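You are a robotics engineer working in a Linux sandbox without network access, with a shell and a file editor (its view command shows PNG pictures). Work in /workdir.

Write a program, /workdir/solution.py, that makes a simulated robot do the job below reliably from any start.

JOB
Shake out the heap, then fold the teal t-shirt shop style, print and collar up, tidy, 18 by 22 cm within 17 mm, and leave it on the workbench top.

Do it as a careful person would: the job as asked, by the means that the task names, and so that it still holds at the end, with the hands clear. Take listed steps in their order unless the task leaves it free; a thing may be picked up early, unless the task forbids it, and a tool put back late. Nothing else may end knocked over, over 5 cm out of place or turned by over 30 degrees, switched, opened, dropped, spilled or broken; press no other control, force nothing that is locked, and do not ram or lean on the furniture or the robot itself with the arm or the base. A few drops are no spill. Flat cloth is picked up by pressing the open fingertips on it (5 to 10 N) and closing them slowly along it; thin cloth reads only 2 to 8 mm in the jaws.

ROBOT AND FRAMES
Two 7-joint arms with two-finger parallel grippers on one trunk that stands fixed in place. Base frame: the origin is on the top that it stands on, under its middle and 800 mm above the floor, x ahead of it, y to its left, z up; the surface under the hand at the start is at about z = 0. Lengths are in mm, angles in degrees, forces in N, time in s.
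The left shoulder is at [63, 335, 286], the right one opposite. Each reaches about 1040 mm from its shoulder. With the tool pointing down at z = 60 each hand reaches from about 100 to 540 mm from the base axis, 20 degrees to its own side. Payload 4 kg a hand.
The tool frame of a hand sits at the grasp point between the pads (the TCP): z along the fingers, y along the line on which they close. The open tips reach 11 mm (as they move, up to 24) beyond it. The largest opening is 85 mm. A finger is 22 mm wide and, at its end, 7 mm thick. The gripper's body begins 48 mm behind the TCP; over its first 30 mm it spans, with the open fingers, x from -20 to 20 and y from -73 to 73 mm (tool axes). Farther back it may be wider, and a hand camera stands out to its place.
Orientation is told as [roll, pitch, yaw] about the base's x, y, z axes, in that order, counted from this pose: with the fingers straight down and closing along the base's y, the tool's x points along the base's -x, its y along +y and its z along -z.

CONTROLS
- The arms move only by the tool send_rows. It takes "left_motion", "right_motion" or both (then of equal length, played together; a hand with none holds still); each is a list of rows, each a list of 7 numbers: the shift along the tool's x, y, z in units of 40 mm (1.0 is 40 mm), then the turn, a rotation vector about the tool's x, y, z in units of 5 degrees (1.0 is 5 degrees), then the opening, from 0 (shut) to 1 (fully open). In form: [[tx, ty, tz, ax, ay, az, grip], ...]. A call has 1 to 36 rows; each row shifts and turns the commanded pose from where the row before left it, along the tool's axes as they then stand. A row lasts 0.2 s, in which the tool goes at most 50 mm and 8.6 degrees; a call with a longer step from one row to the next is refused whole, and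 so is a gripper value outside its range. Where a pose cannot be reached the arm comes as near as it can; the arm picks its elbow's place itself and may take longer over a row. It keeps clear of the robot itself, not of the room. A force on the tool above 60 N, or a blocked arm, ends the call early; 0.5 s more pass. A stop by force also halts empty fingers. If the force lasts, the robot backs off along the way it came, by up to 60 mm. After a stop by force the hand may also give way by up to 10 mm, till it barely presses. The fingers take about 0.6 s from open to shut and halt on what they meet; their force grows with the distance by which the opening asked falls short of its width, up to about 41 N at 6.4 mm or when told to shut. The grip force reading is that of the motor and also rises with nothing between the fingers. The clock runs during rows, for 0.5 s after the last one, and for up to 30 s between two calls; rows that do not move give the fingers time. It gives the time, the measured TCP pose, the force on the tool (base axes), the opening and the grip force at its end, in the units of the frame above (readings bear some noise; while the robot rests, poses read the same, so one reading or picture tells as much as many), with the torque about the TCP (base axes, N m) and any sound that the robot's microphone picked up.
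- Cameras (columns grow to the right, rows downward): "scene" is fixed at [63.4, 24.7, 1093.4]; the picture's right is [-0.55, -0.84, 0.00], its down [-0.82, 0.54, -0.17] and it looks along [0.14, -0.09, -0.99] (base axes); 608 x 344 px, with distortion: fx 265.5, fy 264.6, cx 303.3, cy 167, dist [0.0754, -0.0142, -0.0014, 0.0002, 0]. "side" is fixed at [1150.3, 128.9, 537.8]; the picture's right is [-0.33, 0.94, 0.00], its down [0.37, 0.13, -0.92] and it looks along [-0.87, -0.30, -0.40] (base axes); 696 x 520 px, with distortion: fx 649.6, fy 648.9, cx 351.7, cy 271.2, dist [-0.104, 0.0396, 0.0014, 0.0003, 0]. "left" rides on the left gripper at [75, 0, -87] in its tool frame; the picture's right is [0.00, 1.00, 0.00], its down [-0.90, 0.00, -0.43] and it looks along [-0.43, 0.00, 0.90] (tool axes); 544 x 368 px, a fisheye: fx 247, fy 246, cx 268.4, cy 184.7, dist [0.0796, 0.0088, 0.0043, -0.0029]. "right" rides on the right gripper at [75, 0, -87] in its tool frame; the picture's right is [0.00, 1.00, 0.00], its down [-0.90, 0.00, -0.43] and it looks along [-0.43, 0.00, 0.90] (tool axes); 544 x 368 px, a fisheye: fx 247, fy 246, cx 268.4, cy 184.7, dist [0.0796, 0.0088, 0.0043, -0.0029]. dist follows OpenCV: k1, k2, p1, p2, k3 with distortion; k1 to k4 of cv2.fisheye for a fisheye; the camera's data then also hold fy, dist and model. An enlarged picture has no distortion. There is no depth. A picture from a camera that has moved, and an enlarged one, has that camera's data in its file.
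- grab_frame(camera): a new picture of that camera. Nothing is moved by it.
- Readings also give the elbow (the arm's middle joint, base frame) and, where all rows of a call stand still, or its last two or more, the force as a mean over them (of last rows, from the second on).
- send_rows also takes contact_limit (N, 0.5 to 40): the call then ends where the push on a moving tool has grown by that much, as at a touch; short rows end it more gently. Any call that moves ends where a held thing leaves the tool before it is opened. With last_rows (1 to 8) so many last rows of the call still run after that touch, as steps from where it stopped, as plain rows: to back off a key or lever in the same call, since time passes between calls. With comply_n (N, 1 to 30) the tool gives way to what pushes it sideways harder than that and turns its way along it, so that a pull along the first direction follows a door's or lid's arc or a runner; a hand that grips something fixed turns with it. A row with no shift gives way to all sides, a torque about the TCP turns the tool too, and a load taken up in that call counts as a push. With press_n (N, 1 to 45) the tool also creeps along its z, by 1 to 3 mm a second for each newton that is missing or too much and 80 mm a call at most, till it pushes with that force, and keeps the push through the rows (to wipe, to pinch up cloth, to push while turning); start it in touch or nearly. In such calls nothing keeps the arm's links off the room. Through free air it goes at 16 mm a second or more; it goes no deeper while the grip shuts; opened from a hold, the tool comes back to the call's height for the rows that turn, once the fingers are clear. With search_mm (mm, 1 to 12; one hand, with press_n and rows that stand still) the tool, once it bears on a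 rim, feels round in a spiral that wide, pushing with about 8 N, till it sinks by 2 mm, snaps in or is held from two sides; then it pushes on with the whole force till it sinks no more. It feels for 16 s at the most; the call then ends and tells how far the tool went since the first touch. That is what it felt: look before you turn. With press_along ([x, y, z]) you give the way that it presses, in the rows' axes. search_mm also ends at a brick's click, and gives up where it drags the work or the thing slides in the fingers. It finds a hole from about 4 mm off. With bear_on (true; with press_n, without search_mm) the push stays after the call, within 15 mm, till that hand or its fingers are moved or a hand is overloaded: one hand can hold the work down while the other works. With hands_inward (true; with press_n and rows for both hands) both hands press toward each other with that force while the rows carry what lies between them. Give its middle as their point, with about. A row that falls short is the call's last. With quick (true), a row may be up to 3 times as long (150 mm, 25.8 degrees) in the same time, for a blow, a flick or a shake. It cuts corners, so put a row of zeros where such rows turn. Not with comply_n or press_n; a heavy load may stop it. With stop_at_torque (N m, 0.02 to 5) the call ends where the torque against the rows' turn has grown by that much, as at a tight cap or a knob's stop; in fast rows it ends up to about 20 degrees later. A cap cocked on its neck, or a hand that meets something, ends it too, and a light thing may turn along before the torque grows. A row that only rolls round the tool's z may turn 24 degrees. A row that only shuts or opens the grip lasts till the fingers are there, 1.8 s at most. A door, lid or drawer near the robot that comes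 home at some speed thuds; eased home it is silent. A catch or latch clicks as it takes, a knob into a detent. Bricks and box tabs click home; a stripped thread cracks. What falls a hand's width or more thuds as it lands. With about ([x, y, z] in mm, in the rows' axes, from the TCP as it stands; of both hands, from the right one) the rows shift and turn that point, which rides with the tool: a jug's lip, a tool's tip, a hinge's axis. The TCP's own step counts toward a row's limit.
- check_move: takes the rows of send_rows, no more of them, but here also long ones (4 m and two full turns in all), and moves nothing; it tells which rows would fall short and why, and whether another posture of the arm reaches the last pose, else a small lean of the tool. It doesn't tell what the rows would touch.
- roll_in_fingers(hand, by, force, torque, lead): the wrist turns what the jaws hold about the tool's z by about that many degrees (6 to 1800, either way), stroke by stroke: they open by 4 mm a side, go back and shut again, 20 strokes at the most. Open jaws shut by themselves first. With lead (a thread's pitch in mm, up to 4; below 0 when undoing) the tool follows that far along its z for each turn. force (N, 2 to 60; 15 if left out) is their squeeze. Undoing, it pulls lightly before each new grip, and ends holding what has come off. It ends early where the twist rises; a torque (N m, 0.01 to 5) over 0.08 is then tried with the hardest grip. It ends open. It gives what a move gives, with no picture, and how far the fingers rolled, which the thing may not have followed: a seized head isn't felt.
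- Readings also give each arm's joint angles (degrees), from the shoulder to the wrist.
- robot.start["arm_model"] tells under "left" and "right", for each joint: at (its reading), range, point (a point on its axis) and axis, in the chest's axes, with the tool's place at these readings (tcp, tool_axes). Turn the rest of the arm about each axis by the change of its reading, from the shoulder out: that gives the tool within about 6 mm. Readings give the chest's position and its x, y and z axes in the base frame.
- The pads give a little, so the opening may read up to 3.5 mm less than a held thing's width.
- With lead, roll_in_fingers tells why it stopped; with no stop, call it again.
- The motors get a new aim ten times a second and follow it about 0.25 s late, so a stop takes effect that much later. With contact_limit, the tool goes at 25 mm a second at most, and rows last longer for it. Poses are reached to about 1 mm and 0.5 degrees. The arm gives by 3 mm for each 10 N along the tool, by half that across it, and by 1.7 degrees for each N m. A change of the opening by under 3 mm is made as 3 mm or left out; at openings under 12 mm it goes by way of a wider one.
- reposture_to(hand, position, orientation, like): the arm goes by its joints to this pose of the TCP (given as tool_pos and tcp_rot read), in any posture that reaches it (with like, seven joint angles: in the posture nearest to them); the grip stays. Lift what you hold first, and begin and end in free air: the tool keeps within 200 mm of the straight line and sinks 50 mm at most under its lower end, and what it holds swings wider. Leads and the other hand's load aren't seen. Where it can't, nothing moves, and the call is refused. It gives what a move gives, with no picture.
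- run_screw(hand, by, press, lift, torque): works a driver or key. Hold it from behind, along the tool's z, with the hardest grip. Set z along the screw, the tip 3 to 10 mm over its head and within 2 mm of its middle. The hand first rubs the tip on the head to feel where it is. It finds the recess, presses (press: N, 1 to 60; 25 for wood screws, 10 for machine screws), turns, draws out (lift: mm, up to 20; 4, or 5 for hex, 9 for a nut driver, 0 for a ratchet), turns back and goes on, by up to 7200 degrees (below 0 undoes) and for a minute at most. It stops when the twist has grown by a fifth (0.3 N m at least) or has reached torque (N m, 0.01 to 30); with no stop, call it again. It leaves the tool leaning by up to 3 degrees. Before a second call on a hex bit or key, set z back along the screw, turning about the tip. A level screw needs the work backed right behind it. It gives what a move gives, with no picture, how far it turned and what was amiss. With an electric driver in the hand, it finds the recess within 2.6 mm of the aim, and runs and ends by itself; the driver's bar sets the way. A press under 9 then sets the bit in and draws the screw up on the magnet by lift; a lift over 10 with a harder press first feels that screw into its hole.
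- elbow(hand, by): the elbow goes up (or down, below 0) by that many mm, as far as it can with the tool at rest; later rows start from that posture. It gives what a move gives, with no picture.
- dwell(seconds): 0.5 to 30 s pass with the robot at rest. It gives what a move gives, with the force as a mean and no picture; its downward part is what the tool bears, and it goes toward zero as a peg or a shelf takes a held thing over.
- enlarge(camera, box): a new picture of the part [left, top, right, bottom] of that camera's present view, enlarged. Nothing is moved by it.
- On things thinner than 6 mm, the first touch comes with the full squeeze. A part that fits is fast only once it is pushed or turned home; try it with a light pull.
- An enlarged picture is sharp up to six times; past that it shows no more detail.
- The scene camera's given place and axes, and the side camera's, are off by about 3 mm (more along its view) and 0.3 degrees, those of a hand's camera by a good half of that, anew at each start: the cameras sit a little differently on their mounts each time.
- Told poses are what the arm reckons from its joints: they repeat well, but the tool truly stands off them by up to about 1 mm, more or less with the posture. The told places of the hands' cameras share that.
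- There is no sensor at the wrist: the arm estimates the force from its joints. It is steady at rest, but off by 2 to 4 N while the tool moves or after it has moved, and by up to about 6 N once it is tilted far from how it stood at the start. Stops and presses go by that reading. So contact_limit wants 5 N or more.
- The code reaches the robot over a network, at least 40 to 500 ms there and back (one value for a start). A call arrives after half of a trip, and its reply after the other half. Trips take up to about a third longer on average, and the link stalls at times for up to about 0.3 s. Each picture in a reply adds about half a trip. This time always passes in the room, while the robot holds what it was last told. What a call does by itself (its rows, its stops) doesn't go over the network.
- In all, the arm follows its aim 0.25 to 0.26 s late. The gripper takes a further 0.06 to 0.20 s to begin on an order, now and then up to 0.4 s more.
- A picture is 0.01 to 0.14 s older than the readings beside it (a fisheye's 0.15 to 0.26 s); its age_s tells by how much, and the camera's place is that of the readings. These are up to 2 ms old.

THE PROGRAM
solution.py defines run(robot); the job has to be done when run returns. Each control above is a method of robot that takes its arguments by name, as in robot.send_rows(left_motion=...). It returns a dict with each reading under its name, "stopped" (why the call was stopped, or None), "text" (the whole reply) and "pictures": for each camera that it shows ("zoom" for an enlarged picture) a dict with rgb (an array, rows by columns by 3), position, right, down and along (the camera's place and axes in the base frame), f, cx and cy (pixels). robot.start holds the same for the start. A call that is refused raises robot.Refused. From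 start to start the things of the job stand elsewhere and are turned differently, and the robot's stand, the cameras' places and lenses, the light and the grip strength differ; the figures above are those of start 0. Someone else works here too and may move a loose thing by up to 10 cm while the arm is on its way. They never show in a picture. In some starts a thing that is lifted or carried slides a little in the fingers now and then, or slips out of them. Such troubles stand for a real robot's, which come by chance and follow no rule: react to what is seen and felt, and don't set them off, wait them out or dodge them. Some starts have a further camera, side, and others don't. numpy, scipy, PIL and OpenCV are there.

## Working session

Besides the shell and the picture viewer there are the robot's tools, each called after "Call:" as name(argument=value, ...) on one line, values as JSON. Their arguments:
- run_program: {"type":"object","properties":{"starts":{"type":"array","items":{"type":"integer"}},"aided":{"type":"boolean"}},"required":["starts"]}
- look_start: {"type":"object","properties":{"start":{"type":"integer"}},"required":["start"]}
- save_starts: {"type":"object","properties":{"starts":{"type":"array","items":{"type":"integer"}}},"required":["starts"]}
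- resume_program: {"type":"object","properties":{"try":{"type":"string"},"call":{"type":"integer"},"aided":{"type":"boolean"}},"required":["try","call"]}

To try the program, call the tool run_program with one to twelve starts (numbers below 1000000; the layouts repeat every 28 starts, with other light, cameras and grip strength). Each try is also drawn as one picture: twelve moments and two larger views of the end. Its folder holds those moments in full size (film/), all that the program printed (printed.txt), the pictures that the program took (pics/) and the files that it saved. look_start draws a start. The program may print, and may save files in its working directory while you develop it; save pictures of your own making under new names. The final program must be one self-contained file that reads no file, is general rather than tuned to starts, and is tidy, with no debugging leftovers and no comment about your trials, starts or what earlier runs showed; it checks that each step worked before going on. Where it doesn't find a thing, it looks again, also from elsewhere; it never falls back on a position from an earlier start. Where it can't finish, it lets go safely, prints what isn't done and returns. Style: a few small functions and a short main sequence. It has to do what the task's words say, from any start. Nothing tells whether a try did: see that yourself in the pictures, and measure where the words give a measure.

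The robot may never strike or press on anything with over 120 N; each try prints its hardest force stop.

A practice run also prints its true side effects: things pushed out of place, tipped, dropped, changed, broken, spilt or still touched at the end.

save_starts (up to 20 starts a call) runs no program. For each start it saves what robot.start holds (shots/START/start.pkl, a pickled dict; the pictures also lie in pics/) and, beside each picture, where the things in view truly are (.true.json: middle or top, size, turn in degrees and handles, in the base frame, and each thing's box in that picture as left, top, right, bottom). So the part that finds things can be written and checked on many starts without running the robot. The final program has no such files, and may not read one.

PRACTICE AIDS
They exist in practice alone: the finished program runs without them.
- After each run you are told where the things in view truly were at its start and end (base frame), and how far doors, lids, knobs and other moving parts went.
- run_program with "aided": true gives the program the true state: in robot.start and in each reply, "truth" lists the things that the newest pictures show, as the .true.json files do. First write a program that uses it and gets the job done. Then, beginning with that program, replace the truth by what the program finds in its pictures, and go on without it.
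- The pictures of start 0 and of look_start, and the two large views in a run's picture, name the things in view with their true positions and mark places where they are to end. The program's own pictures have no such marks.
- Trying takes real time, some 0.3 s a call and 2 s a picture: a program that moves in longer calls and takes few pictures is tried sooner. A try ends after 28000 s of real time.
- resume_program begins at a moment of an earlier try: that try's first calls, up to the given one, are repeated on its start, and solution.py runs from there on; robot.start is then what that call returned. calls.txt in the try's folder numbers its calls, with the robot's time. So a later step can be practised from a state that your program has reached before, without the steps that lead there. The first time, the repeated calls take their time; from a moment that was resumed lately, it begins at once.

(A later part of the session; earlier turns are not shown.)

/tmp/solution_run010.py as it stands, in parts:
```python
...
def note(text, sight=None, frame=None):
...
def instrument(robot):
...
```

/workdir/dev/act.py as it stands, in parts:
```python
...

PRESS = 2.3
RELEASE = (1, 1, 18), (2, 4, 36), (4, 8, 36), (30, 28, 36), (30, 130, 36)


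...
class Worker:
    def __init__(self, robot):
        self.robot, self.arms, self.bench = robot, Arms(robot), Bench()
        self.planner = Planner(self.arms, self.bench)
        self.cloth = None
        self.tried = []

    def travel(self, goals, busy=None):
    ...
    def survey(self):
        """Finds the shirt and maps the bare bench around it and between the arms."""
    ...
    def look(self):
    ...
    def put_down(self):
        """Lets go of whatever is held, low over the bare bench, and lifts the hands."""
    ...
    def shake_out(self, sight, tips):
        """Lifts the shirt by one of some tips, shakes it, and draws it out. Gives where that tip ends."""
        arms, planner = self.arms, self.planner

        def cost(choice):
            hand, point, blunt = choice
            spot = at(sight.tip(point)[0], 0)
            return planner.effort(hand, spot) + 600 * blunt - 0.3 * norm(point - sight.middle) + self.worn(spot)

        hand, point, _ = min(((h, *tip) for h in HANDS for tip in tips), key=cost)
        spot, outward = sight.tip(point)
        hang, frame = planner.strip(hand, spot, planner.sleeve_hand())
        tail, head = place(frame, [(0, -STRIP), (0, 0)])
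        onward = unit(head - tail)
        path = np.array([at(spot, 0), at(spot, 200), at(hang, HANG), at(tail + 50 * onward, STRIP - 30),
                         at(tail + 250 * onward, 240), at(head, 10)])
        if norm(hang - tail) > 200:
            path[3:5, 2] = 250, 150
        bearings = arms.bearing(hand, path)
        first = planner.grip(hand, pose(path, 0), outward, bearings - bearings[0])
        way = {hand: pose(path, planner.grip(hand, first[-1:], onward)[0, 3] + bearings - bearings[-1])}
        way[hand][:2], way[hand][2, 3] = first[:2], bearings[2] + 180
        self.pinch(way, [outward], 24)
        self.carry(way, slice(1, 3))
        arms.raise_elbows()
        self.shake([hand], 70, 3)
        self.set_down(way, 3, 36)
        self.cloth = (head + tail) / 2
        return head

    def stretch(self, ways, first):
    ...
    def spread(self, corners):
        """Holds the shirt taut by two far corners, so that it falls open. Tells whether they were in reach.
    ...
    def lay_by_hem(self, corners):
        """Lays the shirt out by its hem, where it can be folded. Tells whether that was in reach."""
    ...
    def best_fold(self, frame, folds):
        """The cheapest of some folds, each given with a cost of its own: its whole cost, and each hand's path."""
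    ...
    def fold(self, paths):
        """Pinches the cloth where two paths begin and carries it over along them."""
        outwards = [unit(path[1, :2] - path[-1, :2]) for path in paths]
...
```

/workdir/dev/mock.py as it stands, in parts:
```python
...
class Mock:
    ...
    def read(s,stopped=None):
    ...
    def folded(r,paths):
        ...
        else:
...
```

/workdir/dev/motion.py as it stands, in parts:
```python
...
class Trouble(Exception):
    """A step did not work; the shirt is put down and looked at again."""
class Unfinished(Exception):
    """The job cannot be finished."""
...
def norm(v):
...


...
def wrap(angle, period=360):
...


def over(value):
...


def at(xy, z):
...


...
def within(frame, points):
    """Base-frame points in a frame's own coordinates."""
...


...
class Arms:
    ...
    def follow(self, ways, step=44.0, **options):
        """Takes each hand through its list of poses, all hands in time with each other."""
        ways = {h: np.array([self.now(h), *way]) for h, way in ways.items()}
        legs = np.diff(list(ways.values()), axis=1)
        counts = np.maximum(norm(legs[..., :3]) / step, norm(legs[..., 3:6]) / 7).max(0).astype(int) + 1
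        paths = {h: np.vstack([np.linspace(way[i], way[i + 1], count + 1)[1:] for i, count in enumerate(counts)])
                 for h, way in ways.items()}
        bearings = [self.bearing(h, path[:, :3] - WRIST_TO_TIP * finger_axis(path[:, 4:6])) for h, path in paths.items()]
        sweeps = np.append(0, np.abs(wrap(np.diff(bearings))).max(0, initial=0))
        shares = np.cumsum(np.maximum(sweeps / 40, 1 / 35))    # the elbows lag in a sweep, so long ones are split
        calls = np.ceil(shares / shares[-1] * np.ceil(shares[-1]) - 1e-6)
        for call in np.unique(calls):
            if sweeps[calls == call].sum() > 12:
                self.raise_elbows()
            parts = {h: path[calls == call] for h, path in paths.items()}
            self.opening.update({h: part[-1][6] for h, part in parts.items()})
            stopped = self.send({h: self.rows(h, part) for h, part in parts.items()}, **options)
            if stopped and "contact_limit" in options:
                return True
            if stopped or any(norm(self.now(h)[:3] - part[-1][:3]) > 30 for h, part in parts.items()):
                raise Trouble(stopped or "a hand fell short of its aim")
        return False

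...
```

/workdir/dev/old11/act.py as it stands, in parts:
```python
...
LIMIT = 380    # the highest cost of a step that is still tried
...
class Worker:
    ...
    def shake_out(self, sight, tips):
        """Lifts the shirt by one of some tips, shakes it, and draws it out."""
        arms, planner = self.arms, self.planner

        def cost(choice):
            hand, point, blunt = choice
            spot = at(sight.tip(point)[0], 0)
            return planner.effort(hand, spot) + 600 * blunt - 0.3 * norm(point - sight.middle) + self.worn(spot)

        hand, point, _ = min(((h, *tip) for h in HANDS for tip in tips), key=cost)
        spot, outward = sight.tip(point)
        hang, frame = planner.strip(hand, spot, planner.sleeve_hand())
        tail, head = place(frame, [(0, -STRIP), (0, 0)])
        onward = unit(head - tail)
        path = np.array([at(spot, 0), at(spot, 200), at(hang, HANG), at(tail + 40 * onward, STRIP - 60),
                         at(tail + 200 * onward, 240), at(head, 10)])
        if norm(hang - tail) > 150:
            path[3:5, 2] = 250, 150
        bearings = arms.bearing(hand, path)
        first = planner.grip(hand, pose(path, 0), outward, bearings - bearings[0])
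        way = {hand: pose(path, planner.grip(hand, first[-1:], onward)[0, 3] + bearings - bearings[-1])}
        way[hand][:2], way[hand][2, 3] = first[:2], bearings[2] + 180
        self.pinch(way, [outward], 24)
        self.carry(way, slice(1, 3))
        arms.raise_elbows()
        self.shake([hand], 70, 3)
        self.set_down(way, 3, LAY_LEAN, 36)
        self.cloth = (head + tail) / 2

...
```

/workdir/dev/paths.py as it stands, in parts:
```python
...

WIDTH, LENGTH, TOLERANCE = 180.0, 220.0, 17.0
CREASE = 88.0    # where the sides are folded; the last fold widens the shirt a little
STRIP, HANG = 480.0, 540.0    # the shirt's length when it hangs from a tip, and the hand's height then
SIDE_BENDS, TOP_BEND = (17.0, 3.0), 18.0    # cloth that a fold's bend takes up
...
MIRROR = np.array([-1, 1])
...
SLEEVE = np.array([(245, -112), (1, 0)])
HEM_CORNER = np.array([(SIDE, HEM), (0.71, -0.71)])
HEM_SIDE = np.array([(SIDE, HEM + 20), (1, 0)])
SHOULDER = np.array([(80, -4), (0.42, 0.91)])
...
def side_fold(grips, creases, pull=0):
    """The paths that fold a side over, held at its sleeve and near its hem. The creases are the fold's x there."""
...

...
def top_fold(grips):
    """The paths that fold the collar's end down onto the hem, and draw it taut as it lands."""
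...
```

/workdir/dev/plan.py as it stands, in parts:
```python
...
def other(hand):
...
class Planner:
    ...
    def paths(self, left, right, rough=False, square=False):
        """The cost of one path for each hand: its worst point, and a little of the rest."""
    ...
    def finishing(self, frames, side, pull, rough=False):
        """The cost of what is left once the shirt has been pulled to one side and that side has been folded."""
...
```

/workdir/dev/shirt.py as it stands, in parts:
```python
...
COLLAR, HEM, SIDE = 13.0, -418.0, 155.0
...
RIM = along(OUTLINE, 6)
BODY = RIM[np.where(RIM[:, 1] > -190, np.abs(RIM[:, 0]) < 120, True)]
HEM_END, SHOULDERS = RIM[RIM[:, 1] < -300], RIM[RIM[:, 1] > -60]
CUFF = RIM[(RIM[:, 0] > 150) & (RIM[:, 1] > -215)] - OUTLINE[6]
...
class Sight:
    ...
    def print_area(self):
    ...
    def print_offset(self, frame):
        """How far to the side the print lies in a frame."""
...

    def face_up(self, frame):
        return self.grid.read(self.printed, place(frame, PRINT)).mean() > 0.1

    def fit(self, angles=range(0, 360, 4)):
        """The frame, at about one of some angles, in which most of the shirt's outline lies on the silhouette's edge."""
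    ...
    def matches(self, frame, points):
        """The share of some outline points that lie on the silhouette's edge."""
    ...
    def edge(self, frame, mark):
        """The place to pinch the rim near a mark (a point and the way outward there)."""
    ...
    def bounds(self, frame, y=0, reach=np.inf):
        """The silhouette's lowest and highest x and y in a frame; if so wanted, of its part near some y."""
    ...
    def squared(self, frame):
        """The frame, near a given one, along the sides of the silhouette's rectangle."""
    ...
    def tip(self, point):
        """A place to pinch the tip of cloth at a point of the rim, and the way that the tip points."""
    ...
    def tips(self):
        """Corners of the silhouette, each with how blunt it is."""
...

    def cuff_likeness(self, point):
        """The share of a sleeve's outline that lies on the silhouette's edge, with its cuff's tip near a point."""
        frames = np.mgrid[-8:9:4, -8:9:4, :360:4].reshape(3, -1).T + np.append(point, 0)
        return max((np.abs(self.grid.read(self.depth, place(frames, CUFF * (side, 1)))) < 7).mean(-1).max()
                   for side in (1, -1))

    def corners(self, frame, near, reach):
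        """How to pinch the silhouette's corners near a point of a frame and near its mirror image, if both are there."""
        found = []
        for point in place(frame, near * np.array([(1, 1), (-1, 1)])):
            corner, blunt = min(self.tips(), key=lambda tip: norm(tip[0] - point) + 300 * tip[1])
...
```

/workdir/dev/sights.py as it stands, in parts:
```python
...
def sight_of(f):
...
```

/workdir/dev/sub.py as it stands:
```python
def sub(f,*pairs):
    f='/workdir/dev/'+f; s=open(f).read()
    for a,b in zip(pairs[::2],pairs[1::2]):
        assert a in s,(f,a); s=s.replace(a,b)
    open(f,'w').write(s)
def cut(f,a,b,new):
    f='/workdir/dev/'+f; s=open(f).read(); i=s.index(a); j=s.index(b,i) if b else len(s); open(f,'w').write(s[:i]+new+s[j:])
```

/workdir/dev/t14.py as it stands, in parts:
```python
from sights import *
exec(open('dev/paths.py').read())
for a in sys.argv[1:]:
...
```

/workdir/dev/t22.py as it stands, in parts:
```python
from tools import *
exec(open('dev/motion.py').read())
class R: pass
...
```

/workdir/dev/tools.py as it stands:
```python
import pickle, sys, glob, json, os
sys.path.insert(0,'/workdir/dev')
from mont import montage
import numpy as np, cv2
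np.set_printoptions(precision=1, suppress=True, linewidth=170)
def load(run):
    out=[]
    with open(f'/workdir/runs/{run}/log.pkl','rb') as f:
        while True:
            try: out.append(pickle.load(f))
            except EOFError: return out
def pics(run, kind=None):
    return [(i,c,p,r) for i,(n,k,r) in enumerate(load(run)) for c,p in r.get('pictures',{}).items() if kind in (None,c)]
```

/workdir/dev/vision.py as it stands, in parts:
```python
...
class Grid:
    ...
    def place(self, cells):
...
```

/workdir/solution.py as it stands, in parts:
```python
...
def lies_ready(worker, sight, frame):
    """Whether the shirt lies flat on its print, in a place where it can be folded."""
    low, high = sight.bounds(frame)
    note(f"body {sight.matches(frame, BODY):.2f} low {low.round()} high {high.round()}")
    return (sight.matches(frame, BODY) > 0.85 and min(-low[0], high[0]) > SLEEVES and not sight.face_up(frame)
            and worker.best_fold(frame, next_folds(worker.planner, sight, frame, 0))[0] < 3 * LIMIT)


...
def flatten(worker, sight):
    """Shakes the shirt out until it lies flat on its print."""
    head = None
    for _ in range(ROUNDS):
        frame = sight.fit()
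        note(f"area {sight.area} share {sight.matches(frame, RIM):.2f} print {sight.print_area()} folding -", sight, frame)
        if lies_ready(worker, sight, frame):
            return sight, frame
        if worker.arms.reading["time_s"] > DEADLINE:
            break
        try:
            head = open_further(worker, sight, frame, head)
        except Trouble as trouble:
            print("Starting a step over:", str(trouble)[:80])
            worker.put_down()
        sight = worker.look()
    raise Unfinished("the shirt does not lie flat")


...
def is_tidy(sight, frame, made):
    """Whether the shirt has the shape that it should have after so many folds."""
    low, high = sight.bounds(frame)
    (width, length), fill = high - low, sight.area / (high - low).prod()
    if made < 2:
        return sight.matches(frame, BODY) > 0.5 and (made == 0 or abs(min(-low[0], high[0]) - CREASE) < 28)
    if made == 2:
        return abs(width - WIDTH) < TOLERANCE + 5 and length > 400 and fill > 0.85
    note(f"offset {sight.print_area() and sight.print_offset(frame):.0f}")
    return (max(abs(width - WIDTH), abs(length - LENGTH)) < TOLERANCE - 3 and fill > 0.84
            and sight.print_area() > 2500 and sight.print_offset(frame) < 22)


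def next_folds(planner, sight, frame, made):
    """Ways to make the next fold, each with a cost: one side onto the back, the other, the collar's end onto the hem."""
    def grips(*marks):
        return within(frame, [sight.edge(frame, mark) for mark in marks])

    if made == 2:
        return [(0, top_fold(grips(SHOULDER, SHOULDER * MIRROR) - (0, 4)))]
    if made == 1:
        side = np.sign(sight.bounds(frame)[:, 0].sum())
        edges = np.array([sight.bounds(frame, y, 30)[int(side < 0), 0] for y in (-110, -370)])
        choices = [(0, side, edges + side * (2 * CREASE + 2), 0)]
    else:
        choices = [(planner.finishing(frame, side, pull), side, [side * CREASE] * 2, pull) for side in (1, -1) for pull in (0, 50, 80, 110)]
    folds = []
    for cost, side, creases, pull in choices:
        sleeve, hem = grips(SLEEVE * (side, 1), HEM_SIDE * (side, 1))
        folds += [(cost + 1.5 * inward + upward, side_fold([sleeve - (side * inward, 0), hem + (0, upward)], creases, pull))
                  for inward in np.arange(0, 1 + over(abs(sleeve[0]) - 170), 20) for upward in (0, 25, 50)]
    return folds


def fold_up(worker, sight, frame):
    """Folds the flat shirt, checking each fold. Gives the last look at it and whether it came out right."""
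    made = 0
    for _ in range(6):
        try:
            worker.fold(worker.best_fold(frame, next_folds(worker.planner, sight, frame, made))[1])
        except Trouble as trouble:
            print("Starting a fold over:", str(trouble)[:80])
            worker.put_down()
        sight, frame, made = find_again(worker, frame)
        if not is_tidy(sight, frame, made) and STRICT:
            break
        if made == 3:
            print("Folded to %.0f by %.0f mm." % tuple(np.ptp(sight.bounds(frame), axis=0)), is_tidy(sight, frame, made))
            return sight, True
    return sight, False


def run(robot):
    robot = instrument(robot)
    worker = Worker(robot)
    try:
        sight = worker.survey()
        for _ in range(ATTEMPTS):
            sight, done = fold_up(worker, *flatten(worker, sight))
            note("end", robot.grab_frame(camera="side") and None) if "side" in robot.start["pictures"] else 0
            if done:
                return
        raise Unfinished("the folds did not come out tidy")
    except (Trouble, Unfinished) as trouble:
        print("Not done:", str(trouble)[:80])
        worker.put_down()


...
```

```bash
cd /workdir; cat > dev/t39.py <<'E'
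from sights import *
NECK = RIM[(np.abs(RIM[:, 0]) < 60) & (RIM[:, 1] > -20)]
for run in sys.argv[1:]:
  for d in sorted(glob.glob(f'runs/{run}_start*')):
    for f in sorted(glob.glob(f'{d}/sight*.pkl')):
        text=pickle.load(open(f,'rb'))[0]
        if 'made 3' not in text: continue
        s,v,text,frame,truth,n=sight_of(f); b=s.bounds(frame)
        fr=np.mgrid[-30:31:3, -12:13:3, -15:16:5].reshape(3,-1).T
        frames=at(place(frame, fr[:,:2]+(0,b[0,1]+COLLAR)), frame[2]+180+fr[:,2])
        err=np.abs(s.grid.read(s.depth, place(frames, NECK))).mean(-1); k=err.argmin()
        pr=within(frame,s.grid.xy[s.printed]) if s.print_area()>100 else np.zeros((1,2))
        print(d[5:],f'{err[k]:.1f}',fr[k], 'true neck', within(frame,np.array(truth['neck'])).round(),truth['neck'][2], 'print', np.percentile(pr[:,0],[3,97]).mean().round(), (np.percentile(pr[:,1],3)-b[0,1]).round())
E
python3 dev/t39.py 014 012 010
```

```text
014_start13 3.2 [15 -6  0] true neck [  15. -212.] 2.0 print 10.0 90.0
014_start15 2.7 [ 0 -6  0] true neck [  -7. -197.] 2.0 print -5.0 80.0
014_start16 5.2 [-9 -9  0] true neck [ -10. -200.] 3.0 print -21.0 90.0
014_start18 1.6 [ 0 -3  0] true neck [   1. -195.] 2.0 print 7.0 92.0
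014_start19 2.3 [-30  -3   0] true neck [ -26. -198.] 4.0 print -8.0 97.0
014_start2 4.6 [-12  -9   0] true neck [ 47. -68.] 42.0 print 0.0 283.0
014_start20 6.1 [-3 -9  0] true neck [  -6. -214.] 2.0 print 9.0 93.0
014_start22 2.0 [ 9 -6  0] true neck [   8. -204.] 2.0 print 17.0 91.0
014_start4 3.5 [ 3 -9  0] true neck [   3. -205.] 2.0 print 17.0 92.0
014_start6 2.8 [ 3 -6  0] true neck [   2. -208.] 2.0 print 16.0 99.0
014_start8 2.3 [18  6 10] true neck [  -7. -181.] 28.0 print 4.0 88.0
012_start0 3.3 [ 9 -6  0] true neck [   3. -207.] 2.0 print 8.0 96.0
012_start10 3.1 [30 -3 -5] true neck [  16. -196.] 12.0 print 17.0 95.0
012_start11 2.0 [18  0  0] true neck [  20. -194.] 3.0 print 6.0 90.0
012_start12 1.6 [-6  0  0] true neck [  -8. -206.] 2.0 print -8.0 88.0
012_start14 4.1 [-30  -6  -5] true neck [ -24. -196.] 3.0 print -6.0 92.0
012_start16 2.7 [ 6 -3  0] true neck [  11. -200.] 2.0 print 0.0 88.0
012_start2 2.1 [-9 -3  0] true neck [  -3. -198.] 2.0 print -5.0 101.0
012_start3 1.2 [0 0 5] true neck [  -0. -197.] 2.0 print -12.0 87.0
012_start5 2.0 [-6 -3  0] true neck [  -6. -198.] 2.0 print 3.0 98.0
012_start7 2.9 [24 -6  0] true neck [  18. -189.] 2.0 print 21.0 89.0
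```

```bash
cd /workdir; cat > dev/t39.py <<'E'
from sights import *
for run in sys.argv[1:]:
  for d in sorted(glob.glob(f'runs/{run}_start*')):
    for f in sorted(glob.glob(f'{d}/sight*.pkl')):
        text=pickle.load(open(f,'rb'))[0]
        if 'made 3' not in text: continue
        s,v,text,frame,truth,n=sight_of(f); b=s.bounds(frame); rim=within(frame,s.rim)
        l,r=rim[rim[:,0]<-20,1].min(),rim[rim[:,0]>20,1].min()
        print(d[5:],f'{abs(l-r):.0f}', 'hull fill %.2f'%(s.area/cv2.contourArea(s.hull.astype(np.float32))), truth['neck'][2], truth['top_z'])
E
python3 dev/t39.py 014 012 010; cat dev/t28.py; python3 dev/t28.py 014
```

```text
014_start13 0 hull fill 0.97 2.0 34.0
014_start15 3 hull fill 0.98 2.0 35.0
014_start16 3 hull fill 1.00 3.0 50.0
014_start18 2 hull fill 0.97 2.0 35.0
014_start19 5 hull fill 0.93 4.0 36.0
014_start2 2 hull fill 0.94 42.0 93.0
014_start20 1 hull fill 0.99 2.0 38.0
014_start22 0 hull fill 0.97 2.0 36.0
014_start4 2 hull fill 0.97 2.0 37.0
014_start6 4 hull fill 0.98 2.0 36.0
014_start8 19 hull fill 0.97 28.0 46.0
012_start0 3 hull fill 0.98 2.0 38.0
012_start10 8 hull fill 0.97 12.0 48.0
012_start11 0 hull fill 0.94 3.0 36.0
012_start12 2 hull fill 0.97 2.0 37.0
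012_start14 5 hull fill 0.96 3.0 41.0
012_start16 2 hull fill 0.98 2.0 44.0
012_start2 2 hull fill 0.96 2.0 40.0
012_start3 6 hull fill 0.93 2.0 44.0
012_start5 2 hull fill 0.97 2.0 37.0
012_start7 2 hull fill 0.95 2.0 41.0
# planned and actual creases
from sights import *
import re
Y=(-60,-110,-200,-300,-390)
def edges(s,frame):
    r=within(frame,s.rim); return np.array([[f(r[np.abs(r[:,1]-y)<5,0]) for y in Y] for f in (np.min,np.max)])
for run in sys.argv[1:]:
    via={int(m[0]):eval(m[1]) for m in re.findall(r'NOTE #(\d+) \S+ fold cost \d+ own \d+ via (.*)',open(f'runs/{run}/log.txt').read())}
    S=[sight_of(f) for f in sorted(glob.glob(f'runs/{run}/sight*.pkl'))[-8:]]
    for a,b in zip(S,S[1:]):
        if a[5] not in via or 'made 2' in a[2] or 'made 3' in b[2] or 'rect' not in b[2]: continue
        v=np.array(sorted(via[a[5]],key=lambda p:-p[0][1])); side=np.sign(v[0,0,0]); pull=abs(v[0,1,0]-v[0,0,0]); e=edges(b[0],b[3]); crease=abs(v[1,1,0]+v[1,2,0]-side*9)/2-pull
        if 'made 1' in b[2]:
            moved=side*within(a[3],place(b[3],[(0,-110),(0,-390)]))[:,0]
            print(run[4:].ljust(8),'1st pull',pull,'grips',np.abs(v[:,0,0]),v[1,0,1],'moved',moved.round(),'crease',crease,'got',(side*e[int(side>0)]).round())
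        else:
            e0=edges(a[0],a[3]); print(run[4:].ljust(8),'   2nd grips',np.abs(v[:,0,0]),v[1,0,1],'planned width',(crease-side*e0[int(side<0)]).round(),'got',(e[1]-e[0]).round())Traceback (most recent call last):
  File "/workdir/dev/t28.py", line 8, in <module>
    via={int(m[0]):eval(m[1]) for m in re.findall(r'NOTE #(\d+) \S+ fold cost \d+ own \d+ via (.*)',open(f'runs/{run}/log.txt').read())}
                                                                                                    ~~~~^^^^^^^^^^^^^^^^^^^^^^^
FileNotFoundError: [Errno 2] No such file or directory: 'runs/014/log.txt'
```

```bash
cd /workdir; python3 dev/t28.py $(ls -d runs/014_start* | sed 's/runs\///')
```

```text
start13  1st pull 0 grips [162 126] -389 moved [ 2. -2.] crease 85.0 got [85. 82. 82. 86. 84.]
start13     2nd grips [199 125] -396 planned width [176. 173. 172. 176. 174.] got [183. 181. 186. 188. 179.]
start15  1st pull 65 grips [179 128] -385 moved [46. 53.] crease 77.5 got [84. 83. 83. 84. 81.]
start15     2nd grips [177 124] -375 planned width [176. 175. 175. 176. 173.] got [173. 170. 171. 176. 173.]
start16  1st pull 0 grips [162 124] -399 moved [ 0. -1.] crease 85.0 got [86. 85. 89. 91. 91.]
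start16     2nd grips [181 127] -394 planned width [169. 168. 172. 174. 174.] got [182. 182. 184. 184. 178.]
start18  1st pull 65 grips [176 125] -388 moved [49. 57.] crease 77.5 got [86. 87. 87. 90. 87.]
start18     2nd grips [210 123] -389 planned width [171. 172. 172. 175. 173.] got [177. 178. 178. 180. 180.]
start19  1st pull 0 grips [185 128] -391 moved [ 1. -1.] crease 85.0 got [105. 101.  97.  90.  91.]
start19     2nd grips [175 126] -395 planned width [189. 185. 180. 173. 174.] got [180. 179. 179. 174. 180.]
start20  1st pull 0 grips [182 122] -390 moved [-2.  1.] crease 85.0 got [93. 92. 93. 96. 96.]
start20     2nd grips [178 124] -391 planned width [172. 170. 172. 175. 175.] got [176. 172. 170. 170. 172.]
start22  1st pull 0 grips [137 134] -392 moved [-0.  1.] crease 85.0 got [105. 106. 110. 106.  98.]
start22     2nd grips [167 130] -395 planned width [177. 177. 181. 178. 170.] got [173. 172. 177. 176. 170.]
start4   1st pull 65 grips [150 119] -382 moved [47. 51.] crease 77.5 got [94. 92. 94. 96. 93.]
start4      2nd grips [218 126] -391 planned width [173. 171. 173. 175. 173.] got [178. 176. 177. 179. 175.]
start6   1st pull 0 grips [172 126] -393 moved [3. 3.] crease 85.0 got [80. 77. 79. 81. 81.]
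start6      2nd grips [186 131] -380 planned width [174. 171. 173. 175. 174.] got [183. 180. 181. 180. 167.]
start8   1st pull 0 grips [175 131] -394 moved [ 1. -0.] crease 85.0 got [92. 78. 83. 86. 89.]
start8      2nd grips [178 128] -393 planned width [177. 164. 168. 171. 174.] got [190. 176. 181. 183. 182.]
```

```bash
cd /workdir; cat > /tmp/e.py <<'E'
import sys; sys.path.insert(0,'dev')
from sub import *
sub('dev/shirt.py', '''    def cuff_likeness(self, point):
        """The share of a sleeve's outline that lies on the silhouette's edge, with its cuff's tip near a point."""
        frames = np.mgrid[-8:9:4, -8:9:4, :360:4].reshape(3, -1).T + np.append(point, 0)
        return max((np.abs(self.grid.read(self.depth, place(frames, CUFF * (side, 1)))) < 7).mean(-1).max()
                   for side in (1, -1))
''', '''    def cuff_likeness(self, point):
        """How well a sleeve's outline fits the rim at a tip, less how well a hem corner's two straight edges do."""
        def shares(outline):
            return (np.abs(self.grid.read(self.depth, place(frames, outline))) < 7).mean(-1)

        frames = np.mgrid[-8:9:4, -8:9:4, :360:3].reshape(3, -1).T + np.append(point, 0)
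        edges = shares([(x, 0) for x in range(30, 191, 10)])
        second_edge = edges[np.abs(wrap(frames[:, 2] - frames[np.argmax(edges), 2])) > 20].max()
        return max(shares(CUFF).max(), shares(CUFF * (-1, 1)).max()) - second_edge
''')
sub('dev/paths.py','CREASE = 88.0','CREASE = 85.0')
E
python3 /tmp/e.py; cat > dev/t40.py <<'E'
from sights import *
import collections
C=collections.defaultdict(collections.Counter)
for f in sorted(glob.glob('runs/01[0-4]_start*/sight*.pkl')):
    text=pickle.load(open(f,'rb'))[0]
    if not text.startswith('area') or float(text.split()[1])>112000: continue
    s,v,text,frame,truth,n=sight_of(f)
    if not truth: continue
    oc=np.array(truth['own_corners'])[:,:2]
    T=[(p,b,s.cuff_likeness(p)) for p,b in s.tips()]
    for w in (0,.6,1):
        p=min(T,key=lambda t:600*(t[1]-w*t[2])-.3*norm(t[0]-s.middle))[0]; d=norm(oc-p)
        kind=f'cuff{2+d[2:].argmin()}' if d[2:].min()<70 and d[2:].min()<d[:2].min()+15 else 'hem' if d[:2].min()<50 else 'other'
        C[w,'heap' if f.endswith('sight01.pkl') else 'strip' if s.area<60000 else 'mid' if s.area<85000 else 'big'][kind]+=1
for k in sorted(C): print(k,dict(C[k]))
E
time python3 dev/t40.py
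```

```text
(0, 'big') {'cuff3': 31, 'other': 2, 'cuff2': 31, 'hem': 12}
(0, 'heap') {'cuff2': 43, 'cuff3': 3, 'other': 2}
(0, 'mid') {'hem': 11, 'cuff2': 5, 'cuff3': 3, 'other': 3}
(0, 'strip') {'cuff3': 20, 'cuff2': 24, 'hem': 14, 'other': 6}
(0.6, 'big') {'hem': 42, 'cuff3': 22, 'cuff2': 11, 'other': 1}
(0.6, 'heap') {'cuff2': 19, 'cuff3': 29}
(0.6, 'mid') {'cuff3': 7, 'hem': 6, 'cuff2': 6, 'other': 3}
(0.6, 'strip') {'cuff3': 26, 'cuff2': 11, 'other': 11, 'hem': 16}
(1, 'big') {'hem': 48, 'cuff3': 21, 'cuff2': 6, 'other': 1}
(1, 'heap') {'cuff2': 14, 'cuff3': 34}
(1, 'mid') {'cuff3': 7, 'hem': 6, 'cuff2': 5, 'other': 4}
(1, 'strip') {'cuff3': 24, 'cuff2': 9, 'other': 14, 'hem': 17}Traceback (most recent call last):
  File "/tmp/e.py", line 3, in <module>
    sub('dev/shirt.py', '''    def cuff_likeness(self, point):
    ~~~^^^^^^^^^^^^^^^^^^^^^^^^^^^^^^^^^^^^^^^^^^^^^^^^^^^^^^^
            """The share of a sleeve's outline that lies on the silhouette's edge, with its cuff's tip near a point."""
            ^^^^^^^^^^^^^^^^^^^^^^^^^^^^^^^^^^^^^^^^^^^^^^^^^^^^^^^^^^^^^^^^^^^^^^^^^^^^^^^^^^^^^^^^^^^^^^^^^^^^^^^^^^^
    ...<11 lines>...
            return max(shares(CUFF).max(), shares(CUFF * (-1, 1)).max()) - second_edge
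            ^^^^^^^^^^^^^^^^^^^^^^^^^^^^^^^^^^^^^^^^^^^^^^^^^^^^^^^^^^^^^^^^^^^^^^^^^^
    ''')
    ^^^^
  File "/workdir/dev/sub.py", line 2, in sub
    f='/workdir/dev/'+f; s=open(f).read()
                           ~~~~^^^
FileNotFoundError: [Errno 2] No such file or directory: '/workdir/dev/dev/shirt.py'

real	2m35.383s
user	2m14.587s
sys	0m23.245s
```

```bash
cd /workdir; sed -i "s#'dev/shirt.py'#'shirt.py'#; s#'dev/paths.py'#'paths.py'#" /tmp/e.py; python3 /tmp/e.py; sed -i 's/for w in (0,.6,1)/for w in (0,.5,1,1.5)/' dev/t40.py; time python3 dev/t40.py
```

```text
(0, 'big') {'cuff3': 31, 'other': 2, 'cuff2': 31, 'hem': 12}
(0, 'heap') {'cuff2': 43, 'cuff3': 3, 'other': 2}
(0, 'mid') {'hem': 11, 'cuff2': 5, 'cuff3': 3, 'other': 3}
(0, 'strip') {'cuff3': 20, 'cuff2': 24, 'hem': 14, 'other': 6}
(0.5, 'big') {'cuff2': 44, 'cuff3': 32}
(0.5, 'heap') {'cuff3': 36, 'cuff2': 12}
(0.5, 'mid') {'cuff3': 6, 'cuff2': 8, 'other': 5, 'hem': 3}
(0.5, 'strip') {'cuff3': 25, 'hem': 11, 'other': 8, 'cuff2': 20}
(1, 'big') {'cuff2': 45, 'cuff3': 31}
(1, 'heap') {'cuff3': 43, 'cuff2': 5}
(1, 'mid') {'cuff3': 5, 'cuff2': 9, 'other': 4, 'hem': 4}
(1, 'strip') {'other': 13, 'cuff3': 18, 'hem': 11, 'cuff2': 22}
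(1.5, 'big') {'cuff2': 42, 'cuff3': 32, 'other': 2}
(1.5, 'heap') {'cuff3': 42, 'cuff2': 6}
(1.5, 'mid') {'cuff3': 5, 'cuff2': 9, 'other': 4, 'hem': 4}
(1.5, 'strip') {'other': 17, 'cuff2': 22, 'hem': 10, 'cuff3': 15}
real	3m1.991s
user	2m41.683s
sys	0m23.014s
```

```bash
cd /workdir; cat > dev/main.py <<'E'


# ---------------------------------------------------------------- the job

TIME_LIMIT = 2600.0


def lies_ready(worker, sight, frame):
    """Whether the shirt lies flat on its print, with both sleeves out, in a place where it can be folded."""
    low, high = sight.bounds(frame)
    note(f"body {sight.matches(frame, BODY):.2f} low {low.round()} high {high.round()}")
    return (sight.matches(frame, BODY) > 0.85 and min(-low[0], high[0]) > SIDE + 15 and not sight.face_up(frame)
            and worker.best_fold(frame, next_folds(worker.planner, sight, frame, 0))[0] < 3 * LIMIT)


def tips_to_lift(sight, chance):
    """The silhouette's tips, each with a cost: sharp ones first, and cuffs once the cloth is open enough to tell."""
    return [(point, blunt - 0.7 * (sight.area > 35000) * sight.cuff_likeness(point) + chance * np.random.random())
            for point, blunt in sight.tips()]


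def open_further(worker, sight, frame, steps):
    """One step toward a flat shirt: by the hem, the cuffs, the ends or one tip. Names the step.

    No step is made thrice in a row, and the longer it takes, the more the choice of a tip is left to chance.
    """
    face_up = sight.face_up(frame)
    hem = (sight.area > 85000 and sight.matches(frame, HEM_END) > 0.65 and steps[-2:] != ["hem"] * 2
           and not (face_up and sight.matches(frame, BODY) > 0.8) and sight.corners(frame, HEM_CORNER[0], 55))
    if hem and worker.lay_by_hem(hem):
        return "hem"
    cuffs = (sight.area > 70000 and sight.matches(frame, SHOULDERS) > 0.52 and steps[-2:] != ["cuffs"] * 2
             and sight.corners(frame, SLEEVE[0], 110))
    if cuffs and worker.spread(cuffs[::-1] if face_up else cuffs):
        return "cuffs"
    ends = steps[-1:] == ["tip"] and sorted(sight.ends(), key=lambda end: -norm(end - worker.head))
    if ends and norm(ends[0] - ends[1]) > 330 and worker.spread([sight.tip(end) for end in ends]):
        return "ends"
    worker.shake_out(sight, tips_to_lift(sight, min(0.15 * steps.count("tip"), 0.6)))
    return "tip"


def flatten(worker, sight):
    """Shakes the shirt out until it lies flat on its print. Gives the last look at it, and its frame."""
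    steps = []
    while not lies_ready(worker, sight, frame := sight.fit()):
        note(f"area {sight.area} share {sight.matches(frame, RIM):.2f} print {sight.print_area()} folding - {steps[-1:]}", sight, frame)
        if worker.arms.reading["time_s"] > TIME_LIMIT:
            raise Unfinished("the shirt could not be laid flat and folded tidily in time")
        try:
            steps.append(open_further(worker, sight, frame, steps))
        except Trouble as trouble:
            print("Starting a step over:", trouble)
            worker.put_down()
        sight = worker.look()
    note(f"area {sight.area} share {sight.matches(frame, RIM):.2f} print {sight.print_area()} folding - ready", sight, frame)
    return sight, frame


def find_again(worker, frame):
    """Looks at the shirt during the folds. Gives the look, its frame near a given one, and how many folds it shows."""
    sight = worker.look()
    width, length = np.ptp(sight.bounds(frame), axis=0)
    made = 3 if length < 330 else 2 if width < 250 else 1 if width < 375 else 0
    frame = sight.squared(frame) if made > 1 else sight.fit(frame[2] + np.arange(-16, 17, 4))
    note(f"rect {np.ptp(sight.bounds(frame), axis=0).round()} made {made} bounds {sight.bounds(frame).round().tolist()} fill {sight.area / np.ptp(sight.bounds(frame), axis=0).prod():.2f} print {sight.print_area()} frame {frame.round()} tidy {is_tidy(sight, frame, made)}", sight, frame)
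    return sight, frame, made


def is_tidy(sight, frame, made):
    """Whether the shirt has the shape that it should have after so many folds."""
    low, high = sight.bounds(frame)
    (width, length), fill = high - low, sight.area / (high - low).prod()
    if made < 2:
        return sight.matches(frame, BODY) > 0.5 and (made == 0 or abs(min(-low[0], high[0]) - CREASE) < OFF_CENTRE)
    if made == 2:
        return abs(width - WIDTH) < TOLERANCE and length > 400 and fill > 0.85
    return (max(abs(width - WIDTH), abs(length - LENGTH)) < TOLERANCE - 3 and fill > 0.85 and sight.print_area() > 4000
            and sight.print_offset(frame) < OFF_CENTRE and sight.collar_slant(frame) < 12)


def next_folds(planner, sight, frame, made):
    """Ways to make the next fold, each with a cost: one side onto the back, the other, the collar's end onto the hem."""
    def grips(*marks):
        return within(frame, [sight.edge(frame, mark) for mark in marks])

    if made == 2:
        return [(0, top_fold(grips(SHOULDER, SHOULDER * MIRROR) - (0, 4)))]
    if made == 1:
        side = np.sign(sight.bounds(frame)[:, 0].sum())
        edges = np.array([sight.bounds(frame, y, 30)[int(side < 0), 0] for y in (-110, -370)])
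        choices = [(0, side, edges + side * (2 * CREASE + 2), 0)]
    else:
        choices = [(planner.finishing(frame, side, pull), side, [side * CREASE] * 2, pull)
                   for side in (1, -1) for pull in (0, 50, 80, 110)]
    folds = []
    for cost, side, creases, pull in choices:
        sleeve, hem = grips(SLEEVE * (side, 1), HEM_SIDE * (side, 1))
        folds += [(cost + 1.5 * inward + upward, side_fold([sleeve - (side * inward, 0), hem + (0, upward)], creases, pull))
                  for inward in np.arange(0, 1 + over(abs(sleeve[0]) - 170), 20) for upward in (0, 25, 50)]
    return folds


def fold_up(worker, sight, frame):
    """Folds the flat shirt, checking each fold. Gives the last look at it, and its size if it came out right."""
    made = 0
    for _ in range(6):
        try:
            worker.fold(worker.best_fold(frame, next_folds(worker.planner, sight, frame, made))[1])
        except Trouble as trouble:
            print("Starting a fold over:", trouble)
            worker.put_down()
        sight, frame, made = find_again(worker, frame)
        if not is_tidy(sight, frame, made):
            break
        if made == 3:
            return sight, tuple(np.ptp(sight.bounds(frame), axis=0))
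    print("The folds are not tidy; shaking the shirt out again.")
    return sight, None


def run(robot):
    robot = instrument(robot)
    worker = Worker(robot)
    try:
        sight, size = worker.survey(), None
        while size is None and worker.arms.reading["time_s"] < TIME_LIMIT:
            sight, size = fold_up(worker, *flatten(worker, sight))
        print("Folded to %.0f by %.0f mm." % size if size else "Not done: the folds did not come out tidy.")
    except (Trouble, Unfinished) as trouble:
        print("Not done:", trouble)
        worker.put_down()
E
cat > /tmp/e.py <<'E'
import sys; sys.path.insert(0,'dev')
from sub import *
sub('shirt.py','''    def face_up(self, frame):''','''    def collar_slant(self, frame):
        """How much farther one peak of the folded shirt's collar reaches than the other."""
        x, y = within(frame, self.rim).T
        return abs(y[x < -20].min() - y[x > 20].min())

    def face_up(self, frame):''')
sub('paths.py','WIDTH, LENGTH, TOLERANCE = 180.0, 220.0, 17.0\n','WIDTH, LENGTH, TOLERANCE = 180.0, 220.0, 17.0\nOFF_CENTRE = 23.0    # how far from the middle the print may end\n')
sub('act.py','''        self.cloth = None
        self.tried = []
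''','''        self.cloth = self.head = None    # where the shirt lies, and the tip by which it was last drawn out
        self.tried = []
''','''shakes it, and draws it out. Gives where that tip ends."""''','''shakes it, and draws it out."""''',
'''        self.cloth = (head + tail) / 2
        return head
''','''        self.cloth, self.head = (head + tail) / 2, head
''','''PRESS = 2.3
RELEASE = (1, 1, 18), (2, 4, 36), (4, 8, 36), (30, 28, 36), (30, 130, 36)
''','''PRESS = 2.3    # how far below their first touch the closing fingers aim
RELEASE = (1, 1, 18), (2, 4, 36), (4, 8, 36), (30, 28, 36), (30, 130, 36)    # onward, upward, opening
''')
sub('motion.py','''raise Trouble(stopped or "a hand fell short of its aim")''','''raise Trouble((stopped or "a hand fell short of its aim").split(";")[0])''')
E
python3 /tmp/e.py; cat dev/t34.py; cat dev/t32.py; cat dev/mock.py
```

```text
# replay a run's looks into a bench map: RUN[:number of views]; gives W (worker) for studies
from tools import *
exec(''.join(open(f'/workdir/dev/{n}.py').read() for n in ('motion','vision','shirt','paths','plan','act'))+'\ndef note(*a): pass')
def replay(run,count):
    L=load(run); R=type('R',(),{'start':L[0][2]})(); W=Worker(R); views=[View([R.start['pictures'][c] for c in ('scene',*HANDS)],W.arms.bodies())]; cur=[]
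    for n,k,r in L[1:]+[('x',{},{})]:
        if n=='grab_frame' and k['camera']!='side': cur.append(r['pictures'][k['camera']]); continue
        if cur: views.append(View(cur,W.arms.bodies())); cur=[]
        if len(views)>=count: break
        W.arms.reading.update(r)
    c=W.bench.find_cloth(views[0]); cnt=np.zeros(W.bench.bare.shape); col=np.zeros(cnt.shape+(3,))
    for i in [0,2,1,*range(3,len(views))]:
        v=views[i]; c=W.bench.find_cloth(v) if i>1 else c; W.bench.add(v,c)
        for rgb,seen,close in v.layers(W.bench.grid): seen=grow(seen,-2); cnt+=seen; col+=seen[...,None]*rgb
    W.col=(col/(cnt[...,None]+1e-6))[...,::-1].astype(np.uint8); return W
def show(W,frames=()):
    B=W.bench; b=np.zeros(W.col.shape,np.uint8); b[B.maps['aloft']>0]=(90,40,0); b[B.maps['free']>0]=(200,120,0); b[B.maps['room']>0]=(255,255,255); out=[]
    for x in (W.col.copy(),b):
        for f in frames: cv2.polylines(x,[B.grid.cells(place(np.array(f,float),OUTLINE)).astype(np.int32)],True,(0,0,255),1)
        out.append(cv2.resize(np.ascontiguousarray(np.rot90(x[::-1])[90:280,30:320]),None,fx=2,fy=2,interpolation=0))
    return out
if __name__=='__main__':
    ims=[]
    for a in sys.argv[1:]:
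        run,_,k=a.partition(':'); W=replay(run,int(k or 3)); F,C=W.planner.fold_places(); f=F[np.argmin(C)]; print(a,f,C.min().round()); ims+=show(W,[f])
    montage(ims,'/workdir/v/a.png',4,425)
# breakdown of side-fold costs in a frame
import sys; args=sys.argv[1:]; sys.argv=sys.argv[:1]
exec(open('dev/mock.py').read().split("ims=[];")[0].replace("open('solution.py').read()","''.join(open(f'/workdir/dev/{n}.py').read() for n in ('motion','vision','shirt','paths','plan','act'))+'\\ndef note(*a): pass'"))
os.makedirs('/tmp/mock',exist_ok=True); os.chdir('/tmp/mock')
n=int(args[0]); M=Mock(n); W=Worker(M); W.survey(); [W.bench.add(W.view_of(np.array(t)),W.cloth) for t in ([300.,0],[250.,-200],[250.,200])]; P=W.planner
print(W.arms.shoulder)
def detail(f,fold):
    paths=[place(f,p[[0,1,3,5,6,-1]]) for p in fold]; c=P.folding(f,fold); paths=paths[::(1,-1)[c.argmin()]]
    cost,poses=P.leaning(paths,True); L=[P.posture(h,p) for h,p in zip(HANDS,poses)]
    print(' total',c.round(),'along',cost.round(),'clash',clash(L[0][0],L[1][0]).round())
    for h,p,(l,k) in zip(HANDS,poses,L):
        ll,st=arm_links(W.arms.shoulder[h],p[:,:3],p[:,4:6]); lo,hi=W.arms.yaw_range(h,ll,p[:,4:6])
        print('  ',h,'tip0',p[0,:2].round(),'lean0',p[0,4:6].round(),'cost',k.round(),'strain',st.round(),'tight',P.tight(h,p[:,:3]).round(),'mast',apart(ll,MAST).round(),'twist',np.maximum(lo-p[:,3],p[:,3]-hi).round())
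for a in args[1:]:
    f=np.array(eval(a),float); print(f,'cramped',P.cramped(place(f,FLAT)).round())
    for side in (1,-1):
        detail(f,plain_side_fold(side))
        for sx,sy,hy in ((188,-112,-393),(170,-112,-393),(170,-80,-393),(170,-150,-393),(188,-112,-360),(210,-112,-393),(170,-80,-360),(129,-60,-393),(170,-80,-330)):
            print('     ',sx,sy,hy,P.folding(f,side_fold(np.array([(sx,sy),(129,hy)])*(side,1),[side*CREASE]*2)).min().round(),end=';')
        print()
from tools import *
import time
src=open('solution.py').read(); exec(src)
def bench_frame(s):
    T=[t for f in glob.glob(f'/workdir/shots/{s}/pics/*.true.json') for t in json.load(open(f))['things']]
    b=[t for t in T if t['name']=='workbench top'][0]; sh=[t for t in T if 'shirt' in t['name']][0]
    o=np.array(b['top'][:2]); U=toward(b['yaw'])
    if (np.array(sh['centre'][:2])-o)@U>0: U=-U
    return o,U,across(U),sh
class Mock:
    class Refused(Exception): pass
    def __init__(s,n):
        s.start=pickle.load(open(f'/workdir/shots/{n}/start.pkl','rb')); s.o,s.U,s.V,sh=bench_frame(n)
        s.a=Arms(s); s.st={h:list(s.a.tool(h)) for h in HANDS}; s.w={h:85. for h in HANDS}; s.t=0; s.j7={h:s.start[h+'_joint angles'][6] for h in HANDS}
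        s.cloth=np.array(sh['centre'][:2])+np.array([r*toward(a) for a,r in zip(range(0,360,40),(90,95,100,90,125,90,100,95,110))]); s.print=None
        s.tex=np.full((500,1000,3),70,np.uint8); R=lambda u0,v0,u1,v1,c:cv2.rectangle(s.tex,s.px(u0,v0),s.px(u1,v1),c,-1)
        R(-980,-362,980,220,(200,190,170))
        R(-1000,222,1000,480,(150,150,150))
        for v in range(222,480,24): R(-1000,v,1000,v+10,(40,40,40))
        for b in ((-745,-65,-660,10),(-770,90,-685,160),(-980,-90,-800,220),(45,90,160,230),(525,15,980,170),(550,-90,980,-35)): R(*b,(60,60,120))
        for p,r in ((s.a.shoulder['left'],50),(s.a.shoulder['right'],50),(np.zeros(2),55)): cv2.circle(s.tex,s.q(p),int(r/2),(120,120,130),-1)
        s.trace=[]; s.worst=0; s.start['truth']=[sh]
    def px(s,u,v): return (int(u/2+500),int(250-v/2))
    def q(s,p): d=np.asarray(p)[:2]-s.o; return s.px(d@s.U,d@s.V)
    def read(s,stopped=None):
        r={'time_s':round(s.t,1),'stopped':stopped,'text':''}
        for h,(p,A) in s.st.items():
            tip=p+TIP*A[:,2]; lean=unit(A[:2,2])*between(A[:,2],-UP); L,st=arm_links(s.a.shoulder[h],tip,lean); e=L[2]
            up=Rotation.from_rotvec([-lean[1],lean[0],0],degrees=True).as_matrix()@A
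            j=s.a.wrist_sign[h]*(s.a.bearing(h,p)+180-heading(-up[:,0])); s.j7[h]+=wrap(j-s.j7[h])
            if st>15 or abs(s.j7[h])>172: s.say.add(f'{h[0]} strain {st:.0f} j7 {s.j7[h]:.0f} z {tip[2]:.0f}')
            r.update({h+'_tool_pos':p.round(1).tolist(),h+'_tcp_rot':Rotation.from_matrix(A@DOWN).as_euler('xyz',degrees=True).tolist(),h+'_gripper_width':max(s.w[h],3),h+'_grip_force':0,h+'_force':[0,0,0],h+'_elbow':e.tolist(),h+'_joint angles':[0]*6+[s.j7[h]]})
        return r
    say=set()
    def clash(s):
        L=[]; C=[]
        for h,(p,A) in s.st.items():
            tip=p+TIP*A[:,2]; l,st=arm_links(s.a.shoulder[h],tip,unit(A[:2,2])*between(A[:,2],-UP)); L.append(l); C.append(np.array([p+A@[0,0,-87],p+A@[80,0,-87]])); s.low['strain']=max(s.low.get('strain',0),st); lean=unit(A[:2,2])*between(A[:,2],-UP); lo,hi=s.a.yaw_range(h,l,lean); yaw=heading(-(Rotation.from_rotvec([-lean[1],lean[0],0],degrees=True).as_matrix()@A)[:,0]); s.low['j7']=max(s.low.get('j7',0),abs(wrap(yaw-(lo+hi)/2))+150-(hi-lo)/2)
        for k,v in (('arm',apart(*L)),('mast',min(apart(l,MAST) for l in L)),('cam',min(apart(C[0],L[1]),apart(C[1],L[0]),apart(*C))),('post',min(apart(c,q) for c in C for q in (MAST,*[np.array([at(x,0),x]) for x in s.a.shoulder.values()])))): s.low[k]=min(s.low.get(k,999),v)
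    low={}
    def send_rows(s,contact_limit=None,quick=False,press_n=None,**k):
        n=len(next(iter(k.values()))); assert n<=36; s.t+=0.7
        for i in range(n):
            s.t+=0.2
            for key,rows in k.items():
                h=key.split('_')[0]; r=np.array(rows[i]); p,A=s.st[h]; f=3 if quick else 1
                assert norm(r[:3])*40<=50*f and norm(r[3:6])*5<=8.6*f and 0<=r[6]<=1,(r,i,n)
                s.st[h]=[p+A@r[:3]*40,A@Rotation.from_rotvec(r[3:6]*5,degrees=True).as_matrix()]; s.w[h]=r[6]*85
                tip=s.st[h][0]+TIP*s.st[h][1][:,2]
                if s.w[h]<5 or press_n: s.trace.append((h,tip))
                if key==list(k)[-1]: s.clash()
                if contact_limit and (tip[2]<0 or (tip[2]>100 and i>3)): return s.read('touch')
        return s.read()
    def reposture_to(s,hand,position,orientation,like):
        s.st[hand]=[np.array(position),Rotation.from_euler('xyz',orientation,degrees=True).as_matrix()@DOWN]; s.j7[hand]=like[6]; s.t+=2; return s.read()
    def elbow(s,**k): return s.read()
    def picture(s): 
        t=s.tex.copy(); cv2.fillPoly(t,[np.array([s.q(p) for p in s.cloth])],(30,100,100))
        if s.print is not None: cv2.circle(t,s.q(s.print),30,(220,220,200),-1)
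        return t
    def enlarge(s,**k): return {}
    def grab_frame(s,camera):
        p=dict(s.start['pictures'][camera]); H,W=p['rgb'].shape[:2]
        if camera in HANDS:
            t,A=s.st[camera]; p.update(position=t+A@[75,0,-87],right=A@[0,1,0],down=A@unit([-.9,0,-.43]),along=A@unit([-.43,0,.9]))
        v,u=np.mgrid[:H,:W]; x,y=(u-p['cx'])/p['f'],(v-p['cy'])/p['f']; r=np.hypot(x,y)+1e-9
        if camera in HANDS:
            th=np.linspace(0,1.5,200); k=np.tan(np.interp(r,th*np.polyval([*p['dist'][::-1],1],th**2),th))/r; x,y=x*k,y*k
        else: p['dist']=[0]*5
        d=x[...,None]*p['right']+y[...,None]*p['down']+p['along']; P=np.array(p['position'])+d*((4-p['position'][2])/np.minimum(d[...,2],-1e-3))[...,None]
        D=P[...,:2]-s.o; p['rgb']=cv2.remap(s.picture(),(D@s.U/2+500).astype('f4'),(250-D@s.V/2).astype('f4'),cv2.INTER_LINEAR,borderValue=(70,70,70))
        return {'pictures':{camera:p}}
ims=[]; rng=np.random.default_rng(int(os.environ.get('SEED',0))); os.makedirs(f'/tmp/mock/{os.getpid()}',exist_ok=True); os.chdir(f'/tmp/mock/{os.getpid()}')
def shot(M,text):
    im=M.picture()[...,::-1].copy()
    for h,p in M.trace: cv2.circle(im,M.q(p),2+int(p[2]/80),(0,0,255) if h=='left' else (255,0,0),1)
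    M.trace=[]; im=im[110:460,120:820].copy(); cv2.putText(im,text,(5,35),0,1.2,(0,255,255),3); ims.append(im)
    print(' ',text,sorted(M.say)[:2],{k:round(float(v)) for k,v in M.low.items()}); M.say.clear(); M.low.clear()
for n in map(int,sys.argv[1:]):
    exec(src); M=Mock(n); last={}
    def hook(cls,name,after,before=None):
        f=getattr(cls,name)
        def g(*a,**k):
            if before: before(*a[1:],**k)
            r=f(*a,**k); after(r,*a[1:],**k); return r
        setattr(cls,name,g)
    hook(Planner,'strip',lambda r,*a:last.update(strip=r[1]))
    def tip(r,*a): M.print=None; M.cloth=place(last['strip'],[(0,12),(-25,-20),(-70,-250),(-70,-380),(0,-445),(70,-380),(70,-250),(25,-20)]); shot(M,f'{n} tip')
    hook(Worker,'shake_out',tip)
    def laid(r,spots,paths,frame,stretch=False,**k):
        grips=paths[:,-1,:2]; was=M.print is not None; M.print=None
        if stretch:
            P=np.clip(RIM,-999,[999,-100])+(0,120); M.cloth=place(frame,P)
            if int(os.environ.get('UP',0)): M.print=place(frame,np.array([[0.,-78]]))[0]
        else:
            e=rng.uniform(-4,4); frame=np.append(place(frame,[(-7.5*e+rng.uniform(-6,6),rng.uniform(-6,8))])[0],frame[2]+e)
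            M.cloth=place(frame,OUTLINE); last['lo'],last['hi']=np.array([-999.,-999]),np.array([999.,999]); last['frame']=frame
        shot(M,'lay')
    hook(Worker,'lay',laid)
    def folded(r,paths):
        last['frame'][:2]+=paths[0][1,:2]-paths[0][0,:2]
        s,e=within(last['frame'],paths[0][[1,-1],:2])
        if abs(s[0]-e[0])>50: last['hi' if s[0]>0 else 'lo'][0]=(s[0]+e[0]-np.sign(s[0])*9)/2; M.cloth=place(last['frame'],np.clip(RIM,last['lo'],last['hi'])); shot(M,'side')
        else:
            shot(M,'top'); M.cloth=place(last['frame'],np.clip(RIM,last['lo'],[last['hi'][0],-200])); M.print=place(last['frame'],[(0,-280)])[0]
    hook(Worker,'fold',folded)
    t0=time.time(); k=len(ims); run(M); print(f'\n{n}: sim {M.t:.0f} cpu {time.time()-t0:.0f}')
    if os.environ.get('V'): print(''.join(l[:170].rstrip()+'\n' for l in open('log.txt') if l.startswith(('NOTE','PLAN')) and 'body' not in l and (os.environ['V']=='2' or ' grip ' not in l)))
    ims=ims[:k+10]; ims+=[np.zeros_like(ims[0])]*(-len(ims)%5)
montage(ims,'/workdir/v/'+os.environ.get('OUT','a')+'.png',5,340)
```

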